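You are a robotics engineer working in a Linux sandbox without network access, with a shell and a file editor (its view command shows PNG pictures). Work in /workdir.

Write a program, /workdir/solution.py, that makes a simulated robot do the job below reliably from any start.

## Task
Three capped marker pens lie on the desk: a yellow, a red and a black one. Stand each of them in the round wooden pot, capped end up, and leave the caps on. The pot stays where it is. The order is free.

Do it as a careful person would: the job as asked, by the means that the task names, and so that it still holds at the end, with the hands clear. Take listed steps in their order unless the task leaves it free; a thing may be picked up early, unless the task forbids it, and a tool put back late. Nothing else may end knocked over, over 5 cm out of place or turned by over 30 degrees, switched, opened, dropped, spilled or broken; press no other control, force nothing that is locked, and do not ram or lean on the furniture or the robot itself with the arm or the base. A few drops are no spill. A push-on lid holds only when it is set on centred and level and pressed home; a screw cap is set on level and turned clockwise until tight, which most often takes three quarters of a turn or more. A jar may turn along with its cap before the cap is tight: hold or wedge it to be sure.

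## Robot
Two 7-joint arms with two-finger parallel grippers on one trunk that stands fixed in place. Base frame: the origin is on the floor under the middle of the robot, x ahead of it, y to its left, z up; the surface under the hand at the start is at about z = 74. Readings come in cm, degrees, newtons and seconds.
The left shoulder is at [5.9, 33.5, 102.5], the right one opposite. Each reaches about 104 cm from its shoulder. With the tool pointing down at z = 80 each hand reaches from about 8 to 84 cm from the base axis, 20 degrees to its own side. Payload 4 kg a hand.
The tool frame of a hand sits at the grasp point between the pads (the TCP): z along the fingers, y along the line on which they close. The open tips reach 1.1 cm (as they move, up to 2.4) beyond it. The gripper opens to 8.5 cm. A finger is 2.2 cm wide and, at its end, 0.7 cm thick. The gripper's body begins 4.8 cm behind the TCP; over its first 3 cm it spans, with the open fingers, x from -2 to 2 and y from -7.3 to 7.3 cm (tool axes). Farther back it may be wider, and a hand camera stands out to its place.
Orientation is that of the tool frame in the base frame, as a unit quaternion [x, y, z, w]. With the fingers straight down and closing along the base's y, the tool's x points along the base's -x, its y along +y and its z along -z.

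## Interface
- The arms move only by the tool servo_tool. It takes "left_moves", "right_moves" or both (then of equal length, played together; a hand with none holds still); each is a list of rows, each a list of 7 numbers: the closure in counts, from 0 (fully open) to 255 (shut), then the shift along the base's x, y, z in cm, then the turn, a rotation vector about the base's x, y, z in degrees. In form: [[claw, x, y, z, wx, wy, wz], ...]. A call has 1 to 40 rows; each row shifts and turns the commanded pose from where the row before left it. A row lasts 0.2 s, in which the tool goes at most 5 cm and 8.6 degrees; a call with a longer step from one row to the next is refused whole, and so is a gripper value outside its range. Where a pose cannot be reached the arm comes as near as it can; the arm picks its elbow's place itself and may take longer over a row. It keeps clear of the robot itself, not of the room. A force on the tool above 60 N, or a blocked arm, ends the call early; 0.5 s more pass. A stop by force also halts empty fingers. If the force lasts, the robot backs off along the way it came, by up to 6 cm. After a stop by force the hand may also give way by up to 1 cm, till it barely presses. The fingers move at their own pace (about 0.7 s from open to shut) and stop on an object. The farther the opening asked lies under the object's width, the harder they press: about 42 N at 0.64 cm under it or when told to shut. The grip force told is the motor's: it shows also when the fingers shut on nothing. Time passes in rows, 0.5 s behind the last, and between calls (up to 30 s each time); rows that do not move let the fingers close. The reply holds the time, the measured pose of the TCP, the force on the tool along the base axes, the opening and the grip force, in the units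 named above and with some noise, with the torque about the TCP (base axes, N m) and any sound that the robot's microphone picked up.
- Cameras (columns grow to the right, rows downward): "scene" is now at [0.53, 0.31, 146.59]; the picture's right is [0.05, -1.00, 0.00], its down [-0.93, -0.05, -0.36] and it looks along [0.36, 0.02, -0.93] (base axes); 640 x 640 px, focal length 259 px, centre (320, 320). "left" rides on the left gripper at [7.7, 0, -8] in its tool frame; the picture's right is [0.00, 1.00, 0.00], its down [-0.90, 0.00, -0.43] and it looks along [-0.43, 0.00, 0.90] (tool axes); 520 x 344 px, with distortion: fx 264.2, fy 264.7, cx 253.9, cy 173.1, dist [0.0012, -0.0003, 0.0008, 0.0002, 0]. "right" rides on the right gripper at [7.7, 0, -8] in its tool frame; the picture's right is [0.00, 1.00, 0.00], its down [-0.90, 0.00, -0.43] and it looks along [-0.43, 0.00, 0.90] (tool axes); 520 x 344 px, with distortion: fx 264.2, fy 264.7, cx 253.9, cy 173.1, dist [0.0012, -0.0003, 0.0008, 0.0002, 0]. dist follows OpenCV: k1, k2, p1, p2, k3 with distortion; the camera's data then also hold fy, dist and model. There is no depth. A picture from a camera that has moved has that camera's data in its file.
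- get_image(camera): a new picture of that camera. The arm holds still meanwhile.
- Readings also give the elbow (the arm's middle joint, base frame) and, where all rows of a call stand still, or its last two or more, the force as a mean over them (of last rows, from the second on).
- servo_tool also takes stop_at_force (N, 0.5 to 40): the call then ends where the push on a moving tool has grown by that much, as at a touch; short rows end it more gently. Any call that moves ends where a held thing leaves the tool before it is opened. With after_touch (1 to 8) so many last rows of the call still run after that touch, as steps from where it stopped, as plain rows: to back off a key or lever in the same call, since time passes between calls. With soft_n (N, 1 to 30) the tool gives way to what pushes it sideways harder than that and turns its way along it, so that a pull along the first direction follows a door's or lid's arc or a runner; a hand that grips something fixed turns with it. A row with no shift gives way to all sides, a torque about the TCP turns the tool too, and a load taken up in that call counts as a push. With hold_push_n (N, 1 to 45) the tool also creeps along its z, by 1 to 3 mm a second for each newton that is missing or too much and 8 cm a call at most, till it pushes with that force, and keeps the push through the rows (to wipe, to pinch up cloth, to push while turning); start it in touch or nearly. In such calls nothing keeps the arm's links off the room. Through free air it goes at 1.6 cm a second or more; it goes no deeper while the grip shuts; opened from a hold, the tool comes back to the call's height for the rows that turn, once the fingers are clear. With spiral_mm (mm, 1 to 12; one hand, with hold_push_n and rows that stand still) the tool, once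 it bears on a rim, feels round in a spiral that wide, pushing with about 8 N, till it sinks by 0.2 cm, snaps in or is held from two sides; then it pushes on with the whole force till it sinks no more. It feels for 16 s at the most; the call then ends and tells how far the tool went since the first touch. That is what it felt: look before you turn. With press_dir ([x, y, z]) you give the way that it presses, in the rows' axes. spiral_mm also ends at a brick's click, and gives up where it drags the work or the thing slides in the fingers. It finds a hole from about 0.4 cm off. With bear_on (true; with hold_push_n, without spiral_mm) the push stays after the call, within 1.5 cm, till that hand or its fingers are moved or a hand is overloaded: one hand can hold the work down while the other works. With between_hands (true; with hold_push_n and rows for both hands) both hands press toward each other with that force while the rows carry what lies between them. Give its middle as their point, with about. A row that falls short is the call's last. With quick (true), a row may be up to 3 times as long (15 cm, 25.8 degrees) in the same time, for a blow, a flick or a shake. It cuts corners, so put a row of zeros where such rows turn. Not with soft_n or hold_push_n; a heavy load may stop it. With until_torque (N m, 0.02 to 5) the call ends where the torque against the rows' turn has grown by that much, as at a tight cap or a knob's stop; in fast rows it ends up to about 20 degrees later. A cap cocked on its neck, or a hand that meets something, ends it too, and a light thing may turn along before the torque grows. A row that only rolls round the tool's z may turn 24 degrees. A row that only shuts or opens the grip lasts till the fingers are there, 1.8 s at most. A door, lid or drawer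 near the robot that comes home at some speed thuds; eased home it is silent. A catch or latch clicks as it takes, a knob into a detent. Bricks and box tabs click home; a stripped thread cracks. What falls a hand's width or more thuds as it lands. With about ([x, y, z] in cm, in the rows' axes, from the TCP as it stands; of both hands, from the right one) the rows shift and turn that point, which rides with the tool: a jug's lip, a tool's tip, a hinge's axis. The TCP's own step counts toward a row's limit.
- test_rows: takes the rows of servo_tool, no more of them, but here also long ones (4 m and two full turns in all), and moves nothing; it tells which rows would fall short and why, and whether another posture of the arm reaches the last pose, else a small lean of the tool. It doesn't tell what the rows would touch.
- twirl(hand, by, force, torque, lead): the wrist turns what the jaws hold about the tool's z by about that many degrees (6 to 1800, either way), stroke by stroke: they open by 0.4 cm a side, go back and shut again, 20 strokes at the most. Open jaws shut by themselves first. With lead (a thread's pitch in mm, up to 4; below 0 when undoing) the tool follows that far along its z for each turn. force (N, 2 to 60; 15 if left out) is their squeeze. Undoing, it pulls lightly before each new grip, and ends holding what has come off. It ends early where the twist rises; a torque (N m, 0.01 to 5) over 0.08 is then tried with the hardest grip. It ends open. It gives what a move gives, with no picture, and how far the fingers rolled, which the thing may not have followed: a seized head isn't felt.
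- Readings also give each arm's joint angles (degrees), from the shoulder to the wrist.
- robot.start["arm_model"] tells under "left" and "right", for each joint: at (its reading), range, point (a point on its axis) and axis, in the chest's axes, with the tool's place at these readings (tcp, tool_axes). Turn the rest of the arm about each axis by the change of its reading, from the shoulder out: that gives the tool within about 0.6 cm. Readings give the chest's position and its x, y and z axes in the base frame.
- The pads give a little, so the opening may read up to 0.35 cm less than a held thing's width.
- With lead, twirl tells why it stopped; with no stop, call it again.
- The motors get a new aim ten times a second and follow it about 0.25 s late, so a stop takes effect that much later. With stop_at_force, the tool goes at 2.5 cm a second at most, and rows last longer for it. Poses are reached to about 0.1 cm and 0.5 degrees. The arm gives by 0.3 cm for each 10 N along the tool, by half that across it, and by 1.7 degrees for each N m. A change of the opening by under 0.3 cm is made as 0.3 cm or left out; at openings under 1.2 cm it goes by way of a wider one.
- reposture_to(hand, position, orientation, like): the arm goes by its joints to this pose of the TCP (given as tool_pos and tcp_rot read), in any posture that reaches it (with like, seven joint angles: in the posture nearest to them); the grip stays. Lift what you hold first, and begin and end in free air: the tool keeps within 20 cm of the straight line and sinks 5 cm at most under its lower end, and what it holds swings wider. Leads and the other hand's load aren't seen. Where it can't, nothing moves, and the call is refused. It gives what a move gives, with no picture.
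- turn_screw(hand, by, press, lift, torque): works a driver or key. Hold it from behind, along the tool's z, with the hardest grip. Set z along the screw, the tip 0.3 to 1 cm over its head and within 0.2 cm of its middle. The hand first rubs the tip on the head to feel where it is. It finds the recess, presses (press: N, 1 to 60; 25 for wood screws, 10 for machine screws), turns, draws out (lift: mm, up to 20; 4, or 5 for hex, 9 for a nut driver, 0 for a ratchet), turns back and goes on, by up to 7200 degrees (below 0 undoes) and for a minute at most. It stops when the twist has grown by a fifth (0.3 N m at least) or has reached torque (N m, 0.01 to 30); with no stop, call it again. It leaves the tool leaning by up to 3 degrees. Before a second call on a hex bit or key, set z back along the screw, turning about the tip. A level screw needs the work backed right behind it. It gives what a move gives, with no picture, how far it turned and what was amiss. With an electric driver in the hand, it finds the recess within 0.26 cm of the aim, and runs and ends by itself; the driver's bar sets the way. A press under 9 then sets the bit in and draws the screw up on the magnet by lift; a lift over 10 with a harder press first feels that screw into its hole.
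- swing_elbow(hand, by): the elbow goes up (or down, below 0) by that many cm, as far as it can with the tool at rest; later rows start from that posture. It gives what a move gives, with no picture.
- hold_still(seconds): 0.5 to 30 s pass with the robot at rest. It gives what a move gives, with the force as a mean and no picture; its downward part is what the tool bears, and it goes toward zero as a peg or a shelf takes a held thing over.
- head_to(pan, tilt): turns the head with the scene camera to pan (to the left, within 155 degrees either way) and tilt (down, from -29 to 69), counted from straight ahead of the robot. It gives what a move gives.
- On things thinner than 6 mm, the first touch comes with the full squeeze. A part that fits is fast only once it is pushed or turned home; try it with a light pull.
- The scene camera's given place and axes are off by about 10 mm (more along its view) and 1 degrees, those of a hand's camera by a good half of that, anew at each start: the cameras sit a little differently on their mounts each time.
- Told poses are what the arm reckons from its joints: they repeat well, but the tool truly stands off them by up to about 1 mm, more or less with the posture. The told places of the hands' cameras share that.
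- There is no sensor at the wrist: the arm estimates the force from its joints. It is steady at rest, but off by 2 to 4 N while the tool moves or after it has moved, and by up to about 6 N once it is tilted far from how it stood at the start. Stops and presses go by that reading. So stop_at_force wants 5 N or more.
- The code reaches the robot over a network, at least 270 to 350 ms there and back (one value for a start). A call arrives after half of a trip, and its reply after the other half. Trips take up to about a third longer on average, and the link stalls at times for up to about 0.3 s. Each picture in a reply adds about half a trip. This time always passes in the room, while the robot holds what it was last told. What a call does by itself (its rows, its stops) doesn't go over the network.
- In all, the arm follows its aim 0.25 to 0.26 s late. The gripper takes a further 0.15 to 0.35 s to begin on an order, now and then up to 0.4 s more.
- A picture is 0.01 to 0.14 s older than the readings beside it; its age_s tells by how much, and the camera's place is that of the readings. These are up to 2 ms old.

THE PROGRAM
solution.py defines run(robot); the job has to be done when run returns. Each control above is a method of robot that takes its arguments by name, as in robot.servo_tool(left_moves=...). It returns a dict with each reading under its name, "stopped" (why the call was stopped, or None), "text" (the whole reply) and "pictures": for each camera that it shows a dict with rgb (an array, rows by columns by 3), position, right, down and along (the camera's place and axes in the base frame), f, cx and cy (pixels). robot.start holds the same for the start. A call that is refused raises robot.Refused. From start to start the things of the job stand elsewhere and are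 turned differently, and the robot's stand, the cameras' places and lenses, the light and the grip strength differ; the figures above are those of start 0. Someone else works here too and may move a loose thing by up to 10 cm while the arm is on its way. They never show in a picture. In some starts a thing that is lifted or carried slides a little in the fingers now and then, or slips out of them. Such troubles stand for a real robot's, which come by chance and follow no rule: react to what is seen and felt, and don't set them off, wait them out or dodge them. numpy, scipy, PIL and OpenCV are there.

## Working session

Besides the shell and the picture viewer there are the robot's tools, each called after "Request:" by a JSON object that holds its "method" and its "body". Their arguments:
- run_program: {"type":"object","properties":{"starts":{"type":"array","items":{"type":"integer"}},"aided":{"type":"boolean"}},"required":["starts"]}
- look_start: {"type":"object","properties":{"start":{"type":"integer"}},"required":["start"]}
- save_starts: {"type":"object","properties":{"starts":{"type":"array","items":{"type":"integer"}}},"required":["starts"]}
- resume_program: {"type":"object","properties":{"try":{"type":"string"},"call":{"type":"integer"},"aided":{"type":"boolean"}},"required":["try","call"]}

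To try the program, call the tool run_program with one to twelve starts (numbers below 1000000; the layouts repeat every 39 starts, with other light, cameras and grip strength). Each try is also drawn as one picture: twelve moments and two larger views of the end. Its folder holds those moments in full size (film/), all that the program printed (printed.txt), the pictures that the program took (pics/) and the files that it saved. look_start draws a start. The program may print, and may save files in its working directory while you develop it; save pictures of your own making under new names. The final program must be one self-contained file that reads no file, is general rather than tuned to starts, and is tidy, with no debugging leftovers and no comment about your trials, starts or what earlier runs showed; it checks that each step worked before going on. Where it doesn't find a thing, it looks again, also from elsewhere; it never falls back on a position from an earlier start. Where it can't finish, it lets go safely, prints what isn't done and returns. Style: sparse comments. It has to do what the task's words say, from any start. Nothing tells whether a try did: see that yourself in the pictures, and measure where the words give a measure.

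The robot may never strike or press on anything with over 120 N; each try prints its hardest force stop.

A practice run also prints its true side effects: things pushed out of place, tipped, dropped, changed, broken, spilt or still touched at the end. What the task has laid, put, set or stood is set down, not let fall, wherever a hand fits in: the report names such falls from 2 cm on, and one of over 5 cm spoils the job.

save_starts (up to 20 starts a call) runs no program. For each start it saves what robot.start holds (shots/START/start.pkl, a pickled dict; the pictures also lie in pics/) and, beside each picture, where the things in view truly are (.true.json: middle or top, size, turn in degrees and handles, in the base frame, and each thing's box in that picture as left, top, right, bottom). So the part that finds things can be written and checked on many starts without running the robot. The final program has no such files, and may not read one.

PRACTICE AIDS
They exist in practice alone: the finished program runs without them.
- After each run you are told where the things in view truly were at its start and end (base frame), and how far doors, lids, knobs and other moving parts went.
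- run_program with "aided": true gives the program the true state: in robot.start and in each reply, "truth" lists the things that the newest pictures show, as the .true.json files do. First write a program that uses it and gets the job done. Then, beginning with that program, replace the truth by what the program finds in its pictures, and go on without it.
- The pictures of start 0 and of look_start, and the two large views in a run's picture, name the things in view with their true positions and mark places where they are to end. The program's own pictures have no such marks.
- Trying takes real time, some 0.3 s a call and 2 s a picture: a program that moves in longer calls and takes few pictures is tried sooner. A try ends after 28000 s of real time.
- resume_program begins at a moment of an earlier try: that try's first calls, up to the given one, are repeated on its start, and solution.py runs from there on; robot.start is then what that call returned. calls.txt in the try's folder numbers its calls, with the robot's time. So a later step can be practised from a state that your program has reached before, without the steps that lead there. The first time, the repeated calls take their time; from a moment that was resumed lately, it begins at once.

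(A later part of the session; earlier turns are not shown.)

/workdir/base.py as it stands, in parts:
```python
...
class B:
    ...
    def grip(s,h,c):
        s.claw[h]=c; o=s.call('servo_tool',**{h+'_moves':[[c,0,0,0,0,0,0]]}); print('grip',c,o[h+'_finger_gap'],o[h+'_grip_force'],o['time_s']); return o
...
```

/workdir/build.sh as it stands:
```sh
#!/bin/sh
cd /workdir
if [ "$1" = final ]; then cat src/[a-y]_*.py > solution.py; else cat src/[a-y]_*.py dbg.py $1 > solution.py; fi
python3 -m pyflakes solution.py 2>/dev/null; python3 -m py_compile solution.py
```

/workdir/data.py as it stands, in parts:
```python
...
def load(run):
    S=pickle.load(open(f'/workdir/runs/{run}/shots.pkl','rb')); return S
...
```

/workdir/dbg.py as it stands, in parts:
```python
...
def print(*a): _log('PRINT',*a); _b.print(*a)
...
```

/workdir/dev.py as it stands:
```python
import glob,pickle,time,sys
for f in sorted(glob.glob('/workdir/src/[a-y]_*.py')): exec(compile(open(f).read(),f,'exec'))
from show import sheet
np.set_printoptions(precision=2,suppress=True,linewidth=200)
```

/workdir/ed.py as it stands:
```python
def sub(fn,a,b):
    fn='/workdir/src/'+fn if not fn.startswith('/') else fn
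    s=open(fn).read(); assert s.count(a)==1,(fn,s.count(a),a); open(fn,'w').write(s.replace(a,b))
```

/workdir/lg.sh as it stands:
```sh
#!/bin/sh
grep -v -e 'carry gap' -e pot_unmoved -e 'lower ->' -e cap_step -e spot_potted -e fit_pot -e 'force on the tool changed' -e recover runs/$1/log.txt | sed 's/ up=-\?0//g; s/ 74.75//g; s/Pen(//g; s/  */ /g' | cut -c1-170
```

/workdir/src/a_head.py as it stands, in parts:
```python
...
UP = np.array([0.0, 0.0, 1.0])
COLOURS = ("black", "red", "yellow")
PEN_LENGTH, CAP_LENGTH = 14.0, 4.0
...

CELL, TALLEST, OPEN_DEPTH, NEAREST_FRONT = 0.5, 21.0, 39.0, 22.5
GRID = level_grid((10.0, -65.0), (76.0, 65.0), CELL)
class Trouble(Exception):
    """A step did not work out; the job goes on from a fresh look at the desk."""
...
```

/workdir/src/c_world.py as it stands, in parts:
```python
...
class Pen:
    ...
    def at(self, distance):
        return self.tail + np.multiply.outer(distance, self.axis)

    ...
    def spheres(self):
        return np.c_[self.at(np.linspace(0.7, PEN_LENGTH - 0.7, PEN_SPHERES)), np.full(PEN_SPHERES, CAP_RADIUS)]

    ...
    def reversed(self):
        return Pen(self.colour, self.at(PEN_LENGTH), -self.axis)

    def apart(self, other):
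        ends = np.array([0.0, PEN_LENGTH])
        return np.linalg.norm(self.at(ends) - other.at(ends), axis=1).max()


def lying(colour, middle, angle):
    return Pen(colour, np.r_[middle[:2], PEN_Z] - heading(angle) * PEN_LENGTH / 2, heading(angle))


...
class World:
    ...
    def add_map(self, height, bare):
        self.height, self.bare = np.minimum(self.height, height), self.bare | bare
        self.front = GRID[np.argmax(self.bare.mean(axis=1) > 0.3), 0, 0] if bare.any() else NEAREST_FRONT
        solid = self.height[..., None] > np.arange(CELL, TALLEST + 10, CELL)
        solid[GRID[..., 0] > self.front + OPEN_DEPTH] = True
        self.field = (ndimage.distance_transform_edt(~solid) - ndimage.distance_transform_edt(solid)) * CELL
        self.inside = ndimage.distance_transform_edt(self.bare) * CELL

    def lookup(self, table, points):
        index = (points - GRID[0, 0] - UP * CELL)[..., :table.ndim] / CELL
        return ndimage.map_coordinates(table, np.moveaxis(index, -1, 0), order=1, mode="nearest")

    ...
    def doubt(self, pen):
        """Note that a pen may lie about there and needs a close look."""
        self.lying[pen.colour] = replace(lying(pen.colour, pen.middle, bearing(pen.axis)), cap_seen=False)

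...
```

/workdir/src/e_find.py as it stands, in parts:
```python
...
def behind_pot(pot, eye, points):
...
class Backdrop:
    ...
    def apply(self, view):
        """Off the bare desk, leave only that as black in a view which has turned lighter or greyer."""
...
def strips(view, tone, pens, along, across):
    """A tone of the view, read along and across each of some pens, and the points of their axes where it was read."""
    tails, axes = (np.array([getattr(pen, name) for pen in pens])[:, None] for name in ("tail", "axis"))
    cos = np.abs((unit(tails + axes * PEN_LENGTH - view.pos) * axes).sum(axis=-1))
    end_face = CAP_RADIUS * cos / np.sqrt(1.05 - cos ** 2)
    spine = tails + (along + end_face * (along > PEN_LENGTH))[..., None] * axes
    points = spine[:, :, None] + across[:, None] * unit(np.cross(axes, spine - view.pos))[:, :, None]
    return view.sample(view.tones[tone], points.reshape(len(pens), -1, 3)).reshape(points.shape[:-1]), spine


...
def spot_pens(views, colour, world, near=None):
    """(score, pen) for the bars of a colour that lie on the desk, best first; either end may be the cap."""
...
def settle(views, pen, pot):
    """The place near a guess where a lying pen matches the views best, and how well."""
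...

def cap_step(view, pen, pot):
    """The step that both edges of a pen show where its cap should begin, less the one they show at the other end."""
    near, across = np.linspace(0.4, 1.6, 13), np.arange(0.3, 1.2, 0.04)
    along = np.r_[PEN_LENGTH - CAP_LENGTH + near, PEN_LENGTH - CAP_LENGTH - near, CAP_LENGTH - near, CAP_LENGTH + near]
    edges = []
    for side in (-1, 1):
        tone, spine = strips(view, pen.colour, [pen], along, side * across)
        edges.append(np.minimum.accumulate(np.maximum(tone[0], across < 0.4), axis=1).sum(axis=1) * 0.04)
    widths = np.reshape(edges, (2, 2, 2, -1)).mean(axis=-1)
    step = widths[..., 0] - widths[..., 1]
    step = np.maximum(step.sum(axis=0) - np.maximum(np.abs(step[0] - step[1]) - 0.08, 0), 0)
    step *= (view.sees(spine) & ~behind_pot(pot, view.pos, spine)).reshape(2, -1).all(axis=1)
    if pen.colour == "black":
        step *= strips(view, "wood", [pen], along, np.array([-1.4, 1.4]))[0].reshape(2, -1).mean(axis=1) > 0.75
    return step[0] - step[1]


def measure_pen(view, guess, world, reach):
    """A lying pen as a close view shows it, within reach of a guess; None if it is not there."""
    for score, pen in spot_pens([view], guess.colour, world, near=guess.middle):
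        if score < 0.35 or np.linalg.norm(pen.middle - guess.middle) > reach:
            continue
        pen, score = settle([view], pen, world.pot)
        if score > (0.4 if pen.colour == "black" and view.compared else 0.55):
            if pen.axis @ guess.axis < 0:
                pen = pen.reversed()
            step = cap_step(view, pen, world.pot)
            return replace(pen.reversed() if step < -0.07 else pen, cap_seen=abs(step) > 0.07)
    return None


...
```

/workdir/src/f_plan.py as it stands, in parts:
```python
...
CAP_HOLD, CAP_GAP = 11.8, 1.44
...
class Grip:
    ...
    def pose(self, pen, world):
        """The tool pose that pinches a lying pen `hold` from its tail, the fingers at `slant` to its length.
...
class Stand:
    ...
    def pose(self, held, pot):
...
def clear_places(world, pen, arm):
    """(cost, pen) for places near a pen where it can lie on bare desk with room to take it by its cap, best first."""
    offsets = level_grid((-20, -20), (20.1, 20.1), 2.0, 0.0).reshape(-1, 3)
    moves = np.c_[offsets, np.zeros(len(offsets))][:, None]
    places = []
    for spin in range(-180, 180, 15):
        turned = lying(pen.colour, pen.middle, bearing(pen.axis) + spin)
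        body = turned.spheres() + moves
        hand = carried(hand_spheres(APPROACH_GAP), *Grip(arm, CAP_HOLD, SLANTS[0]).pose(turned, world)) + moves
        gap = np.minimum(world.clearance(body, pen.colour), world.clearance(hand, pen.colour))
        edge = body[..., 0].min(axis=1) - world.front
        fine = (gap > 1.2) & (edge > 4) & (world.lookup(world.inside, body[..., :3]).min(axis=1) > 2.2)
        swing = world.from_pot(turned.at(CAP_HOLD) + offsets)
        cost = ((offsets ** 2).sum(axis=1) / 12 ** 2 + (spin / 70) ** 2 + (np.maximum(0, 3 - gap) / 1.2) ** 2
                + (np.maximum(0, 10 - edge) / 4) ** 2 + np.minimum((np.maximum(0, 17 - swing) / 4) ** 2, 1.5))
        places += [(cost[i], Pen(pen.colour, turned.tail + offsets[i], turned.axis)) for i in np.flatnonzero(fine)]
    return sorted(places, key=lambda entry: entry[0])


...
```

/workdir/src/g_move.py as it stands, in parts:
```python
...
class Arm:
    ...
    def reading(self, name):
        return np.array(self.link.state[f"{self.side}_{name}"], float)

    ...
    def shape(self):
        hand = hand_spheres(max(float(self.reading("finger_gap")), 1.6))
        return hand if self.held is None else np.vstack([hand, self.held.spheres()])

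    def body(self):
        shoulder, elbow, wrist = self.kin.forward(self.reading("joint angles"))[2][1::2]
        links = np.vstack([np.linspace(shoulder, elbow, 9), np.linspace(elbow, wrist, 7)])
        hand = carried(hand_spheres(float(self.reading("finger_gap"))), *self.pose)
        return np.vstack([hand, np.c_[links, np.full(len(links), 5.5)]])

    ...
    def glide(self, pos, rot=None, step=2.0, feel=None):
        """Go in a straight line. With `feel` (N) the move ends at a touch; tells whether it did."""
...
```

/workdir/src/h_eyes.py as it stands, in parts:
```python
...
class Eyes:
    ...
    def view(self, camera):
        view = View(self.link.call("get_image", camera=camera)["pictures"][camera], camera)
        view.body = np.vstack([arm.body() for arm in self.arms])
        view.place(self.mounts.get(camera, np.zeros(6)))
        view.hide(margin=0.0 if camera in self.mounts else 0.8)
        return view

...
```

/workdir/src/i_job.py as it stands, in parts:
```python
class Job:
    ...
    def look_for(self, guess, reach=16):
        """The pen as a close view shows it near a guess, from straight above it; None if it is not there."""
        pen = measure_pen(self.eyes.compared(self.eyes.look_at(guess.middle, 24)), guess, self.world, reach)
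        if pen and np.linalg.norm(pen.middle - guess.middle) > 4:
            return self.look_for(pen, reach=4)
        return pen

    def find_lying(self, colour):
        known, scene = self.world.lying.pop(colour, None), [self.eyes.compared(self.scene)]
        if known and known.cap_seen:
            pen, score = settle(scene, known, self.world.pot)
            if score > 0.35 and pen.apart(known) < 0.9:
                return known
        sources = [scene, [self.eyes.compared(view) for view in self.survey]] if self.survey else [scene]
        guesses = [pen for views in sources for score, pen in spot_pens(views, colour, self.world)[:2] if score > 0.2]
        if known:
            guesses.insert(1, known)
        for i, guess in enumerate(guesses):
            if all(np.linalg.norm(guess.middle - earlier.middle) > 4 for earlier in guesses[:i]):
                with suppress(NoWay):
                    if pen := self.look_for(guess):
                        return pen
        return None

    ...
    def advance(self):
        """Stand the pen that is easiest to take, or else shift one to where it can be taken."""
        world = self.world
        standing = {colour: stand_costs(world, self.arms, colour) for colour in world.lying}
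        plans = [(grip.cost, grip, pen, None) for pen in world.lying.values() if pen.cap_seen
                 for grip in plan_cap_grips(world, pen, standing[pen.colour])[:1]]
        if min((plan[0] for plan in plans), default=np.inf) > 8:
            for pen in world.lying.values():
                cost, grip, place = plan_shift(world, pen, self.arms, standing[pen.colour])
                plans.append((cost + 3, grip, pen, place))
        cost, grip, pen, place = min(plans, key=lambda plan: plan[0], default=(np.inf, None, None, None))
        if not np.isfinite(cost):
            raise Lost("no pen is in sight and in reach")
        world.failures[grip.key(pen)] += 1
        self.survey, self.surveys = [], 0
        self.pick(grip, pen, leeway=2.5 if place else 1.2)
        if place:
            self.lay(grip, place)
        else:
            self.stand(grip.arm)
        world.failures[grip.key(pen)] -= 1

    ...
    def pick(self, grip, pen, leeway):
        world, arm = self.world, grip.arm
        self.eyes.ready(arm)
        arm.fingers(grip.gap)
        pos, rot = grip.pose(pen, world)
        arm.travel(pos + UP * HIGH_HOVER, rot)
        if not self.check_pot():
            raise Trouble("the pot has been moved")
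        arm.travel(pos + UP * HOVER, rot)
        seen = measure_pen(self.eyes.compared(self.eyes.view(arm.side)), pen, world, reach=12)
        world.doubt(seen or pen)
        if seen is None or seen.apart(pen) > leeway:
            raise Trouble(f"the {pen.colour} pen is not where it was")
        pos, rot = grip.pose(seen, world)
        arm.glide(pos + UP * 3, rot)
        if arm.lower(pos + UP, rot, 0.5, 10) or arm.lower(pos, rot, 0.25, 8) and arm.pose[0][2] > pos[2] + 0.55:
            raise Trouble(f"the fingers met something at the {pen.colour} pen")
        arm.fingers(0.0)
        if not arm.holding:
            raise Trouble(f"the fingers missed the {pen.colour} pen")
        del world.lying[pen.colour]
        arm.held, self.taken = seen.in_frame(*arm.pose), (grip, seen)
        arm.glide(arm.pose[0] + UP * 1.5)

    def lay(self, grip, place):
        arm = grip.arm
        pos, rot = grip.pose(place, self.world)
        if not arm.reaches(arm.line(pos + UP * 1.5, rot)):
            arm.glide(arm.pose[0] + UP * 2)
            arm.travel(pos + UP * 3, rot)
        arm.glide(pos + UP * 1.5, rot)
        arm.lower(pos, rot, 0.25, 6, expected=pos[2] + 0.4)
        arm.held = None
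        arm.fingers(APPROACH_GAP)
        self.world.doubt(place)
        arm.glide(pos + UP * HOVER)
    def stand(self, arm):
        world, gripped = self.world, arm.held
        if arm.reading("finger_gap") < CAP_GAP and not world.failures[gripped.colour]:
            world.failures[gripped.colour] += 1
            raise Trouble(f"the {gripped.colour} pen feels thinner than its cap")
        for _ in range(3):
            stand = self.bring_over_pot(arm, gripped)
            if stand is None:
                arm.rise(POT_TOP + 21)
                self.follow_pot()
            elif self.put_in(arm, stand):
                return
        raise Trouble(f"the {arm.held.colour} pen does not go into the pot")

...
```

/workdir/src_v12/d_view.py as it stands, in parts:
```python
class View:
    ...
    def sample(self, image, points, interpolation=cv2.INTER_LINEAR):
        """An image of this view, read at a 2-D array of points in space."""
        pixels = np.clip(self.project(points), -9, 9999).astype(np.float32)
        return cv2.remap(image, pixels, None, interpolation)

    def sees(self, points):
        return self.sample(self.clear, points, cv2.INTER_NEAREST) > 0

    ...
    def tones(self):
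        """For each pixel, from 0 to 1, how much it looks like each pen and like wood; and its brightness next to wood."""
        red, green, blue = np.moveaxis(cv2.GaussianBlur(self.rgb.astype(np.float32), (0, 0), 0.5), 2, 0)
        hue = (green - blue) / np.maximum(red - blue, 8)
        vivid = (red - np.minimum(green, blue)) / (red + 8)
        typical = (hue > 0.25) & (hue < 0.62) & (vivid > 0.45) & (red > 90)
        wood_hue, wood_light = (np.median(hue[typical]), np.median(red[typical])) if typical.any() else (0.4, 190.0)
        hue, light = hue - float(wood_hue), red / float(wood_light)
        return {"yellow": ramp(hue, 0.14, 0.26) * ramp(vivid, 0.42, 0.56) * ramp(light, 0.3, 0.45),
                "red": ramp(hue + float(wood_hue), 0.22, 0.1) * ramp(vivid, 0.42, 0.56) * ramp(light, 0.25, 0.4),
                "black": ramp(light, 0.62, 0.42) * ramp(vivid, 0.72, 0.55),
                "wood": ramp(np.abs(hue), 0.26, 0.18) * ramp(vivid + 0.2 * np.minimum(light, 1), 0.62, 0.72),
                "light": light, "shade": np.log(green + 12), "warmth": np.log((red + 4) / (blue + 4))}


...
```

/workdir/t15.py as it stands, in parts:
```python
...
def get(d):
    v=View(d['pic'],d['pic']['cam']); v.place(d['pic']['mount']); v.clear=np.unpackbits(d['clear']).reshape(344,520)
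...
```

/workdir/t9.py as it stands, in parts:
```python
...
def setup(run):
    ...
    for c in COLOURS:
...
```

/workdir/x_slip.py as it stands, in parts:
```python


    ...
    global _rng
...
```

View /workdir/v/a.png

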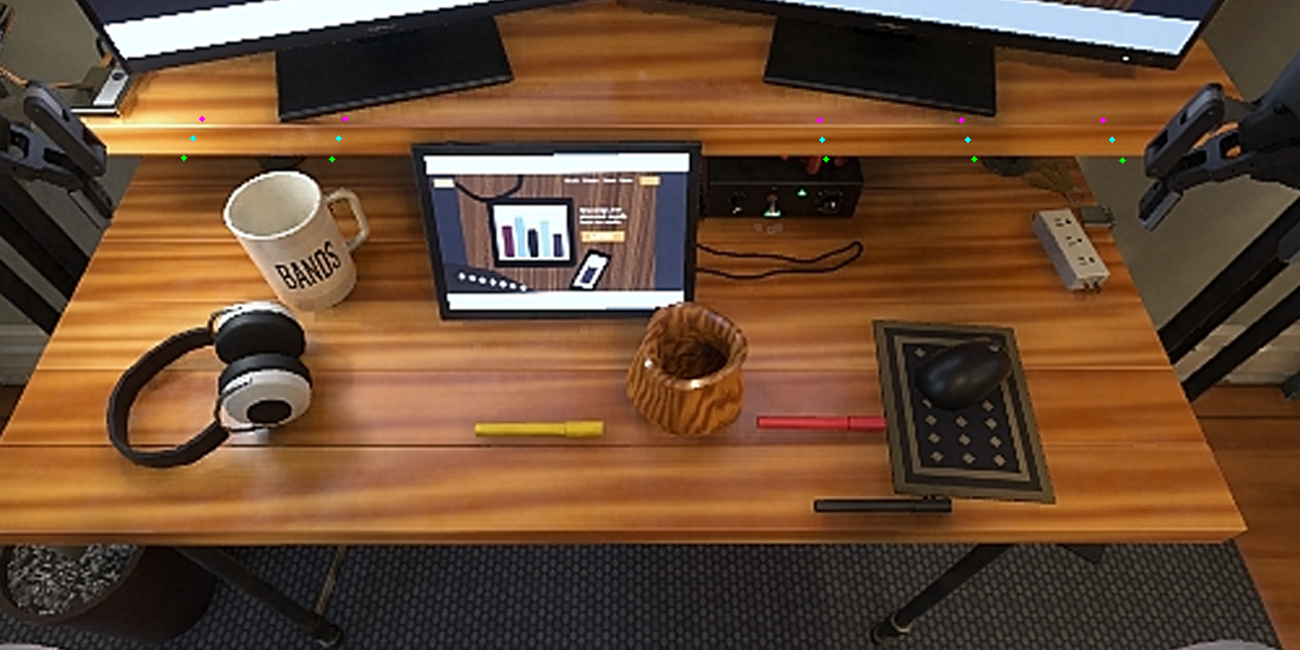

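```bash
cd /workdir && cat t15.py | head -30; python3 - <<'E'
import pickle,numpy as np
exec(open('/workdir/t15.py').read().split("if __name__")[0])
R,truth=pickle.load(open('v/capR.pkl','rb')); col=np.array([d['colour'] for d in D]); old=np.array([d['old'] for d in D])
def line(n,s): 
    s=s*truth; print(str(n).ljust(18),' | '.join(f"{c[0]} wrong {(s[col==c]<-0.07).sum()} unsure {(abs(s[col==c])<=0.07).sum():3d} min {np.nanmin(s[col==c]):.2f} p10 {np.nanpercentile(s[col==c],10):.2f} med {np.nanmedian(s[col==c]):.2f}" for c in COLOURS))
line('old',old)
d=lambda k:np.nan_to_num(R[k][:,0]-R[k][:,1])
for k in R:
    if k[2]==8: line(k,d(k))
line('mix',(d(('viv',1.6,8))+d(('sqrt',3.0,8)))/2)
line('mix3',(d(('viv',3.0,8))+d(('sqrt',3.0,8)))/2)
E
```

```text
exec(open('dev.py').read())
D=pickle.load(open('v/caps.pkl','rb'))
def get(d):
    v=View(d['pic'],d['pic']['cam']); v.place(d['pic']['mount']); v.clear=np.unpackbits(d['clear']).reshape(344,520)
    return v,lying(d['colour'],d['mid'],d['b'])
def band(v,pen,img,a=np.arange(-1,15,0.05),c=np.arange(-1.6,1.61,0.05)):
    sp=pen.at(a); pts=sp[:,None]+c[None,:,None]*unit(np.cross(pen.axis,sp-v.pos))[:,None]; return v.sample(img,pts)
if __name__=='__main__':
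    ims=[]
    for d in D:
        if d['run']=='015_start205' and d['colour']=='black' and d['i'] in(69,77,81,83,87,89,91,107):
            v,pen=get(d); f=v.rgb.astype(np.float32)
            g=lambda t:np.dstack([np.uint8(np.clip(band(v,pen,np.float32(t))*255,0,255))]*3)
            ims.append(np.hstack([band(v,pen,v.rgb),g(v.tones['black']),g((f[...,0]-f[...,2])/(f[...,0]+8))]))
    sheet(ims,4,'v/a.png',1.6)
old                b wrong 4 unsure  51 min -0.30 p10 0.00 med 0.15 | r wrong 0 unsure  11 min -0.01 p10 0.14 med 0.20 | y wrong 0 unsure   3 min -0.02 p10 0.16 med 0.19
('rgb', 1.6, 8)    b wrong 1 unsure  37 min -0.07 p10 0.00 med 0.17 | r wrong 0 unsure  13 min -0.04 p10 0.09 med 0.18 | y wrong 0 unsure   0 min 0.15 p10 0.18 med 0.20
('rgb', 3.0, 8)    b wrong 4 unsure  36 min -0.10 p10 0.00 med 0.17 | r wrong 0 unsure  10 min -0.06 p10 0.10 med 0.19 | y wrong 0 unsure   0 min 0.15 p10 0.18 med 0.20
('log', 1.6, 8)    b wrong 0 unsure  32 min -0.02 p10 0.00 med 0.17 | r wrong 1 unsure  23 min -0.11 p10 0.01 med 0.18 | y wrong 0 unsure   0 min 0.13 p10 0.17 med 0.20
('log', 3.0, 8)    b wrong 1 unsure  30 min -0.09 p10 0.00 med 0.17 | r wrong 1 unsure  16 min -0.08 p10 0.06 med 0.19 | y wrong 0 unsure   0 min 0.14 p10 0.17 med 0.20
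('chr', 1.6, 8)    b wrong 1 unsure  28 min -0.07 p10 0.00 med 0.19 | r wrong 2 unsure  17 min -0.11 p10 0.03 med 0.18 | y wrong 1 unsure  19 min -0.10 p10 0.05 med 0.13
('chr', 3.0, 8)    b wrong 0 unsure  32 min -0.05 p10 0.00 med 0.20 | r wrong 1 unsure  14 min -0.09 p10 0.08 med 0.19 | y wrong 1 unsure  13 min -0.14 p10 0.07 med 0.15
('sqrt', 1.6, 8)   b wrong 0 unsure  30 min -0.02 p10 0.00 med 0.17 | r wrong 0 unsure  20 min -0.03 p10 0.05 med 0.18 | y wrong 0 unsure   0 min 0.14 p10 0.17 med 0.20
('sqrt', 3.0, 8)   b wrong 0 unsure  28 min -0.04 p10 0.00 med 0.17 | r wrong 0 unsure  11 min -0.06 p10 0.09 med 0.19 | y wrong 0 unsure   0 min 0.15 p10 0.18 med 0.20
('viv', 1.6, 8)    b wrong 0 unsure  25 min -0.05 p10 0.00 med 0.19 | r wrong 18 unsure  60 min -0.51 p10 -0.08 med 0.06 | y wrong 3 unsure  40 min -0.24 p10 -0.00 med 0.11
('viv', 3.0, 8)    b wrong 0 unsure  29 min -0.03 p10 0.00 med 0.20 | r wrong 20 unsure  53 min -0.47 p10 -0.08 med 0.09 | y wrong 3 unsure  24 min -0.32 p10 0.03 med 0.15
mix                b wrong 0 unsure  21 min 0.00 p10 0.01 med 0.18 | r wrong 5 unsure  33 min -0.12 p10 0.00 med 0.11 | y wrong 0 unsure   4 min -0.01 p10 0.10 med 0.16
mix3               b wrong 0 unsure  20 min -0.02 p10 0.02 med 0.19 | r wrong 2 unsure  38 min -0.15 p10 0.02 med 0.13 | y wrong 0 unsure   3 min -0.05 p10 0.11 med 0.17
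```

```bash
cd /workdir && python3 - <<'E'
import glob,re,collections
R=collections.defaultdict(list)
for f in sorted(glob.glob('runs/01*/log.txt')):
    cur=None
    for l in open(f):
        m=re.search(r'pick +Grip\((\w+) ([\d.]+) (\d+) (\w+).*Pen\((\w+)',l)
        if m: cur=m.groups(); continue
        m=re.search(r'carry gap ([\d.]+) f (\d+)',l)
        if m and cur: R[cur[1]].append((float(m[1]),int(m[2]),f[5:17])); cur=None
for k,v in R.items():
    v.sort(); print(k,len(v),v[:5],v[-3:])
E
```

```text
11.8 108 [(1.31, 1, '014_start165'), (1.4, 35, '015_start205'), (1.47, 36, '015_start201'), (1.47, 37, '012_start201'), (1.47, 37, '015_start201')] [(1.61, 42, '014_start158'), (1.61, 42, '015_start158'), (1.61, 42, '015_start158')]
7 42 [(1.35, 41, '015_start158'), (1.36, 35, '015_start205'), (1.36, 38, '012_start196'), (1.36, 41, '012_start208'), (1.36, 44, '014_start168')] [(1.41, 40, '014_start161'), (1.41, 40, '014_start161'), (1.41, 41, '014_start161')]
2 2 [(1.36, 40, '012_start198'), (1.4, 41, '014_start198')] [(1.36, 40, '012_start198'), (1.4, 41, '014_start198')]
4.5 2 [(1.36, 41, '012_start198'), (1.4, 45, '014_start168')] [(1.36, 41, '012_start198'), (1.4, 45, '014_start168')]
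9 4 [(1.4, 35, '015_start205'), (1.48, 34, '014_start165'), (1.48, 35, '015_start205'), (1.48, 44, '015_start168')] [(1.48, 34, '014_start165'), (1.48, 35, '015_start205'), (1.48, 44, '015_start168')]
```

```bash
cd /workdir && python3 - <<'E'
from ed import sub
sub('a_head.py','CELL, TALLEST, OPEN_DEPTH, NEAREST_FRONT = 0.5, 21.0, 39.0, 22.5','CELL, TALLEST, NEAREST_FRONT = 0.5, 21.0, 22.5\nSHELF_DEPTH, UNDER_SHELF = 35.5, 12.0')
sub('c_world.py','        solid[GRID[..., 0] > self.front + OPEN_DEPTH] = True\n','        solid[GRID[..., 0] > self.front + SHELF_DEPTH, int(UNDER_SHELF / CELL):] = True\n')
s=open('src/e_find.py').read()
a=s.index('def cap_step'); b=s.index('def measure_pen')
s=s[:a]+'''def cap_step(view, pen, pot):
    """The step that both edges of a pen show where its cap should begin, less the one they show at the other end."""
    near, across = np.linspace(0.4, 3.0, 20), np.arange(0.36, 1.2, 0.04)
    along = np.r_[PEN_LENGTH - CAP_LENGTH + near, PEN_LENGTH - CAP_LENGTH - near, CAP_LENGTH - near, CAP_LENGTH + near]
    edges = []
    for side, name in product((-1, 1), ("contrast", "vivid" if pen.colour == "black" else pen.colour)):
        tone, spine = strips(view, name, [pen], along, side * across)
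        profiles = tone.reshape(2, 2, len(near), len(across), -1).mean(axis=2, dtype=float)
        sharpness = np.linalg.norm(np.gradient(profiles, axis=2), axis=-1) ** 8 + 1e-30
        edges.append(sharpness @ across / sharpness.sum(axis=-1))
    one, other = np.reshape(edges, (2, 2, 2, 2)) @ [1, -1]
    step = np.maximum(one + other - np.maximum(np.abs(one - other) - 0.08, 0), 0).mean(axis=0)
    step *= (view.sees(spine) & ~behind_pot(pot, view.pos, spine)).reshape(2, -1).all(axis=1)
    return step[0] - step[1]


'''+s[b:]
open('src/e_find.py','w').write(s)
sub('e_find.py','''    return view.sample(view.tones[tone], points.reshape(len(pens), -1, 3)).reshape(points.shape[:-1]), spine''','''    image = view.tones[tone]
    return view.sample(image, points.reshape(len(pens), -1, 3)).reshape(points.shape[:-1] + image.shape[2:]), spine''')
sub('d_view.py','''        red, green, blue = np.moveaxis(cv2.GaussianBlur(self.rgb.astype(np.float32), (0, 0), 0.5), 2, 0)
''','''        smooth = cv2.GaussianBlur(self.rgb.astype(np.float32), (0, 0), 0.5)
        red, green, blue = np.moveaxis(smooth, 2, 0)
''')
sub('d_view.py','''                "light": light, "shade": np.log(green + 12), "warmth": np.log((red + 4) / (blue + 4))}''','''                "light": light, "vivid": vivid, "contrast": np.sqrt(smooth), "shade": np.log(green + 12),
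                "warmth": np.log((red + 4) / (blue + 4))}''')
E
cat > t19.py <<'E'
exec(open('t15.py').read().split("if __name__")[0])
R,truth=pickle.load(open('v/capR.pkl','rb')); col=np.array([d['colour'] for d in D])
s=np.array([cap_step(*get(d),d['pot']) for d in D])*truth
for c in COLOURS: print(c,(col==c).sum(),'wrong',(s[col==c]<-0.07).sum(),'unsure',(abs(s[col==c])<=0.07).sum(),np.sort(s[col==c])[:8],np.percentile(s[col==c],[10,50]))
E
python3 t19.py; cat t9.py | head -30; ./lg.sh 014_start158 | grep -e measure_pen -e INJ | grep -i black | tail -22
```

```text
black 156 wrong 0 unsure 20 [-0.02  0.    0.    0.    0.    0.   -0.   -0.  ] [nan nan]
red 151 wrong 0 unsure 5 [-0.02 -0.   -0.   -0.    0.06  0.07  0.08  0.08] [0.1  0.19]
yellow 130 wrong 0 unsure 0 [0.1  0.15 0.16 0.16 0.16 0.17 0.17 0.17] [0.17 0.2 ]
exec(open('data.py').read())
def setup(run):
    S=load(run); V=views10(run); w=World(); w.pot=spot_pot(V[8:9]); w.add_map(*map_clutter(V[:9],w.pot))
    for c in COLOURS:
        w.lying[c]=settle(V[:9],spot_pens(V[8:9],c,w)[0][1],w.pot)[0]
    return S,V,w,{'hand':Backdrop(V[:9],w),'scene':Backdrop(V[8:9],w)}
def rep(v,w,B,true):
    B['scene' if v.camera=='scene' else 'hand'].apply(v)
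    f=spot_pens([v],'black',w,near=None if v.camera=='scene' else true.middle)
    if not f: return 'none'
    p,s=settle([v],f[0][1],w.pot)
    if p.axis@true.axis<0: p=p.reversed()
    d=p.middle-true.middle
    return f"spot {f[0][0]:.2f} 2nd {f[1][0] if len(f)>1 else 0:.2f} like {s:.2f} ax {d@true.axis:5.1f} lat {d@np.cross(UP,true.axis):5.2f} ang {wrap(bearing(p.axis)-bearing(true.axis)):5.1f} step {cap_step(v,p,w.pot):5.2f}"
if __name__=='__main__':
  for run in ('013_start171','013_start202','013_start158','013_start168'):
    S,V,w,B=setup(run)
    for p,v in zip(S,V):
        if p['tag']: print(run[9:],v.n,p['tag'][:8].ljust(8),rep(v,w,B,Pen('black',*p['place'])))
  S,V,w,B=setup('012_start198'); true=Pen('black',np.array([40.4,-26.1,74.75])-6*heading(-74),heading(-74))
  for i in (16,17,18,15,75,78,96,116,124,147,151,155): print(i,V[i].camera,rep(V[i],w,B,true))
 513.0 measure_pen V66 black mid=[40.75 49.25] b=76 cap=True) 16 -> black mid=[32.77 54.5 ] b=97 cap=False) 
 515.7 measure_pen V67 black mid=[32.77 54.5 ] b=97 cap=False) 4 -> black mid=[32.43 54.52] b=96 cap=False) 
 595.3 measure_pen V76 black mid=[ 51.75 -64.75 ] b=0 cap=True) 16 -> None 
 605.4 measure_pen V77 black mid=[32.43 54.52] b=96 cap=False) 16 -> black mid=[41.24 51.6 ] b=-86 cap=True) 
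 608.5 measure_pen V78 black mid=[41.24 51.6 ] b=-86 cap=True) 4 -> None 
 611.6 measure_pen V79 black mid=[54.25 38.75] b=24 cap=True) 16 -> None 
 702.3 measure_pen V91 black mid=[ 51.75 -64.75 ] b=0 cap=True) 16 -> None 
 717.9 measure_pen V92 black mid=[40.75 49.25] b=76 cap=True) 16 -> black mid=[32.77 54.49] b=96 cap=False) 
 720.6 measure_pen V93 black mid=[32.77 54.49] b=96 cap=False) 4 -> None 
 816.8 measure_pen V102 black mid=[ 51.75 -64.75 ] b=0 cap=True) 16 -> None 
 825.3 measure_pen V103 black mid=[40.75 49.25] b=76 cap=True) 16 -> black mid=[44.06 42.14] b=126 cap=False) 
 828.5 measure_pen V104 black mid=[44.06 42.14] b=126 cap=False) 4 -> None 
 907.2 measure_pen V116 black mid=[ 51.75 -64.75 ] b=0 cap=True) 16 -> None 
 922.8 measure_pen V117 black mid=[40.75 49.25] b=76 cap=True) 16 -> black mid=[32.77 54.51] b=97 cap=False) 
 926.2 measure_pen V118 black mid=[32.77 54.51] b=97 cap=False) 4 -> None 
1006.8 measure_pen V130 black mid=[ 51.75 -64.75 ] b=0 cap=True) 16 -> None 
1023.3 measure_pen V131 black mid=[40.75 49.25] b=76 cap=True) 16 -> black mid=[32.76 54.52] b=97 cap=False) 
1027.0 measure_pen V132 black mid=[32.76 54.52] b=97 cap=False) 4 -> None 
1103.4 measure_pen V144 black mid=[ 51.75 -64.75 ] b=0 cap=True) 16 -> None 
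1119.2 measure_pen V145 black mid=[54.25 38.75] b=24 cap=True) 16 -> None 
1122.6 measure_pen V146 black mid=[41.5 52.25] b=68 cap=True) 16 -> black mid=[43.25 41.97] b=119 cap=False) 
1126.3 measure_pen V147 black mid=[43.25 41.97] b=119 cap=False) 4 -> None 
```

```bash
cd /workdir && cat > t20.py <<'E'
exec(open('t9.py').read().split("if __name__")[0])
import re,gc
out=[]
for f in sorted(glob.glob('runs/01[245]*/log.txt')):
    run=f.split('/')[1]; L=[]
    for l in open(f):
        m=re.search(r'measure_pen V(\d+) Pen\(black.*-> Pen\(black mid=\[\s*([-\d.]+)\s+([-\d.]+).*b=(-?\d+)',l)
        if m: L.append((int(m[1]),float(m[2]),float(m[3]),float(m[4])))
    if len(L)<=2: continue
    try: S,V,w,B=setup(run)
    except Exception as e: print(run,e); continue
    w.lying={}
    for i,x,y,b in L[1:]:
        v=V[i]; B['hand'].apply(v); pen=lying('black',np.array([x,y,0]),b); p,s=settle([v],pen,w.pot)
        pts=p.at(np.linspace(0,14,15))
        wood=strips(v,'wood',[p],np.linspace(0,14,15),np.array([-1.5,1.5]))[0].mean()
        out.append((run[1:3]+run[9:],i,x,y,b,s,(w.lookup(w.inside,pts)>0.5).mean(),wood,np.median(w.lookup(w.field,pts+UP)),w.lookup(w.field,pts+UP).min(),x-w.front))
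        V[i]=None
    del S,V,B; gc.collect()
pickle.dump(out,open('v/blk.pkl','wb'))
for o in sorted(out,key=lambda o:o[5]):
    if o[5]<0.72: print('%s V%d (%.0f,%.0f) b%.0f like %.2f bare %.2f wood %.2f field med %.1f min %.1f edge %.1f'%o)
print(len(out))
E
python3 t20.py
```

```text
14158 V66 (33,54) b97 like 0.40 bare 0.53 wood 0.45 field med 9.2 min 7.0 edge 0.3
14158 V103 (44,42) b126 like 0.40 bare 0.87 wood 0.68 field med 0.6 min -0.9 edge 11.6
14158 V92 (33,54) b96 like 0.41 bare 0.53 wood 0.47 field med 9.2 min 7.0 edge 0.3
14158 V131 (33,55) b97 like 0.41 bare 0.53 wood 0.45 field med 9.2 min 7.0 edge 0.3
14158 V117 (33,55) b97 like 0.41 bare 0.53 wood 0.46 field med 9.2 min 7.0 edge 0.3
14158 V77 (41,52) b-86 like 0.44 bare 0.87 wood 0.79 field med 2.0 min -0.7 edge 8.7
14158 V67 (32,55) b96 like 0.45 bare 0.47 wood 0.47 field med 9.5 min 7.4 edge -0.1
15205 V49 (53,-38) b86 like 0.50 bare 0.00 wood 0.03 field med 1.1 min -1.0 edge 24.7
15205 V46 (54,-31) b11 like 0.55 bare 0.40 wood 0.24 field med 4.9 min 1.5 edge 25.0
15205 V67 (54,-31) b11 like 0.56 bare 0.40 wood 0.44 field med 4.9 min 1.7 edge 25.1
14158 V59 (43,42) b121 like 0.62 bare 1.00 wood 0.53 field med 1.1 min -0.3 edge 11.0
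14158 V146 (43,42) b119 like 0.62 bare 1.00 wood 0.50 field med 1.2 min 0.4 edge 10.8
15205 V57 (54,-31) b10 like 0.64 bare 0.40 wood 0.10 field med 4.8 min 1.7 edge 25.0
15205 V51 (54,-31) b10 like 0.65 bare 0.40 wood 0.12 field med 4.8 min 1.7 edge 25.1
12198 V151 (40,-24) b-75 like 0.68 bare 0.80 wood 0.77 field med 11.1 min 8.0 edge 6.8
14198 V34 (49,-22) b63 like 0.71 bare 1.00 wood 0.87 field med 7.2 min 4.3 edge 15.6
102
```

```bash
cd /workdir && python3 - <<'E'
from ed import sub
sub('e_find.py','''    for score, pen in spot_pens([view], guess.colour, world, near=guess.middle):
        if score < 0.35 or np.linalg.norm(pen.middle - guess.middle) > reach:
            continue
        pen, score = settle([view], pen, world.pot)
        if score > (0.4 if pen.colour == "black" and view.compared else 0.55):
            if pen.axis @ guess.axis < 0:
                pen = pen.reversed()
            step = cap_step(view, pen, world.pot)
''','''    bars = [pen for score, pen in spot_pens([view], guess.colour, world, near=guess.middle) if score > 0.35]
    for pen in sorted((pen for pen in bars if pen.away(guess) < reach), key=guess.away):
        pen, score = settle([view], pen.pointing_like(guess), world.pot)
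        on_wood = (world.lookup(world.inside, pen.spheres()[:, :3]) > 0.5).mean()
        if score > (0.4 + 0.25 * on_wood if pen.colour == "black" and view.compared else 0.55):
            step = cap_step(view, pen, world.pot)
''')
sub('c_world.py','''    def apart(self, other):
''','''    def pointing_like(self, other):
        return self if self.axis @ other.axis >= 0 else self.reversed()

    def away(self, other):
        return np.linalg.norm(self.middle - other.middle)

    def apart(self, other):
''')
sub('i_job.py','if pen and np.linalg.norm(pen.middle - guess.middle) > 4:','if pen and pen.away(guess) > 4:')
sub('i_job.py','''            guesses.insert(1, known)
''','''            guesses = [guess.pointing_like(known) for guess in guesses[:1] + [known] + guesses[1:]]
''')
sub('i_job.py','all(np.linalg.norm(guess.middle - earlier.middle) > 4 for','all(guess.away(earlier) > 4 for')
sub('i_job.py','''        plans = [(grip.cost, grip, pen, None) for pen in world.lying.values() if pen.cap_seen
''','''        plans = [(grip.cost + (0 if pen.cap_seen else 2), grip, pen, None) for pen in world.lying.values()
''')
sub('i_job.py','''        self.pick(grip, pen, leeway=2.5 if place else 1.2)
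        if place:
            self.lay(grip, place)
        else:
            self.stand(grip.arm)
''','''        seen = self.pick(grip, pen, leeway=2.5 if place else 1.2)
        if place:
            self.lay(grip, place)
        elif self.misses_cap(grip.arm, pen.cap_seen or seen.cap_seen):
            self.lay(grip, seen)
            world.doubt(seen.reversed())
        else:
            self.stand(grip.arm)
''')
sub('i_job.py','''        arm.glide(arm.pose[0] + UP * 1.5)

''','''        arm.glide(arm.pose[0] + UP * 1.5)
        return seen

    def misses_cap(self, arm, cap_seen):
        """Whether the fingers are too close together to be on the cap; the eyes are overruled only once."""
        colour = arm.held.colour
        if arm.reading("finger_gap") >= CAP_GAP or self.world.failures[colour] >= (1 if cap_seen else 4):
            return False
        print(f"the {colour} pen feels thinner than its cap; laying it down again")
        self.world.failures[colour] += 1
        return True

''')
sub('i_job.py','''        world, gripped = self.world, arm.held
        if arm.reading("finger_gap") < CAP_GAP and not world.failures[gripped.colour]:
            world.failures[gripped.colour] += 1
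            raise Trouble(f"the {gripped.colour} pen feels thinner than its cap")
''','''        gripped = arm.held
''')
sub('f_plan.py','''        edge = body[..., 0].min(axis=1) - world.front
        fine = (gap > 1.2) & (edge > 4) & (world''','''        edge, depth = body[..., 0].min(axis=1) - world.front, body[..., 0].max(axis=1) - world.front
        fine = (gap > 1.2) & (edge > 4) & (depth < 28) & (world''')
sub('f_plan.py','''                + (np.maximum(0, 10 - edge) / 4) ** 2 + np.minimum((np.maximum(0, 17 - swing) / 4) ** 2, 1.5))''','''                + (np.maximum(0, 10 - edge) / 4) ** 2 + (np.maximum(0, depth - 22) / 4) ** 2
                + np.minimum((np.maximum(0, 17 - swing) / 4) ** 2, 1.5))''')
E
cat t10.py | head -40; python3 -c "
import pickle,numpy as np
print(np.isnan(pickle.load(open('v/capR.pkl','rb'))[1]).sum())"
```

```text
exec(open('t9.py').read().split("if __name__")[0])
class L: state=START
def arms_for(w):
    A=[Arm(L,w,'right',0.),Arm(L,w,'left',8.)]; A[0].other,A[1].other=A[::-1]; return A
def draw(w,pens=(),scale=4):
    im=np.uint8(np.clip(w.height/8,0,1)*200); im=np.dstack([im]*3); im[~w.bare&(w.height==0)]=(0,0,90)
    im=cv2.resize(im,None,fx=scale,fy=scale,interpolation=cv2.INTER_NEAREST)
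    px=lambda p:(int((p[1]-GRID[0,0,1])/CELL*scale),int((p[0]-GRID[0,0,0])/CELL*scale))
    cv2.circle(im,px(w.pot),int(6.7/CELL*scale),(255,150,0),1)
    for p,c in pens: cv2.line(im,px(p.tail),px(p.at(14)),c,1); cv2.circle(im,px(p.at(14)),2,c,-1)
    return im[::-1,::-1][int((76-w.front-42)/CELL*scale) if 76-w.front>42 else 0:int((76-w.front+3)/CELL*scale),int(25/CELL*scale):int(115/CELL*scale)].copy()
def one(run):
    S,V,w,B=setup(run); A=arms_for(w); rng=np.random.default_rng(1); out=[]
    w.lying={}; standing=stand_costs(w,A,'red'); n=0
    while len(out)<50:
        c=w.pot+heading(rng.uniform(0,360))*rng.uniform(7,16); p=lying('red',c,rng.uniform(0,360))
        pts=p.at(np.linspace(0,14,15))
        if np.linalg.norm((pts-w.pot)[:,:2],axis=1).min()<6.8 or pts[:,0].min()<w.front or pts[:,0].max()>w.front+27 or w.lookup(w.field,pts+UP*3.5).min()<0: continue
        w.lying={'red':p}
        ok=bool(plan_cap_grips(w,p,standing)) or np.isfinite(plan_shift(w,p,A,standing)[0])
        if not ok: print(run,p.middle,bearing(p.axis),len(plan_body_grips(w,p,A)))
        out.append((p,(0,255,0) if ok else (255,0,0)))
    print(run,sum(c[0]==0 for p,c in out),'of',len(out),flush=True)
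    return draw(w,out)
if __name__=='__main__':

    ims=list(map(one,['014_start198','014_start168','014_start161','014_start156']))
    sheet(ims,2,'v/a.png',1)
2
```

```bash
cd /workdir && time python3 t10.py 2>&1 | tail -40; ./build.sh x_slip.py
```

```text
014_start198 50 of 50
014_start168 50 of 50
014_start161 [55.85 15.   74.75] -87.00988967862537 0
014_start161 [53.1   9.53 74.75] -164.97491050700447 0
014_start161 48 of 50
014_start156 [45.24 -1.22 74.75] 92.47228820175698 46
014_start156 [46.41 -3.32 74.75] 106.28433203857048 67
014_start156 [45.41 -1.06 74.75] -54.343972130662046 0
014_start156 [45.98 -7.07 74.75] 109.32625906005052 84
014_start156 46 of 50
real	2m10.533s
user	2m8.623s
sys	0m1.279s
```

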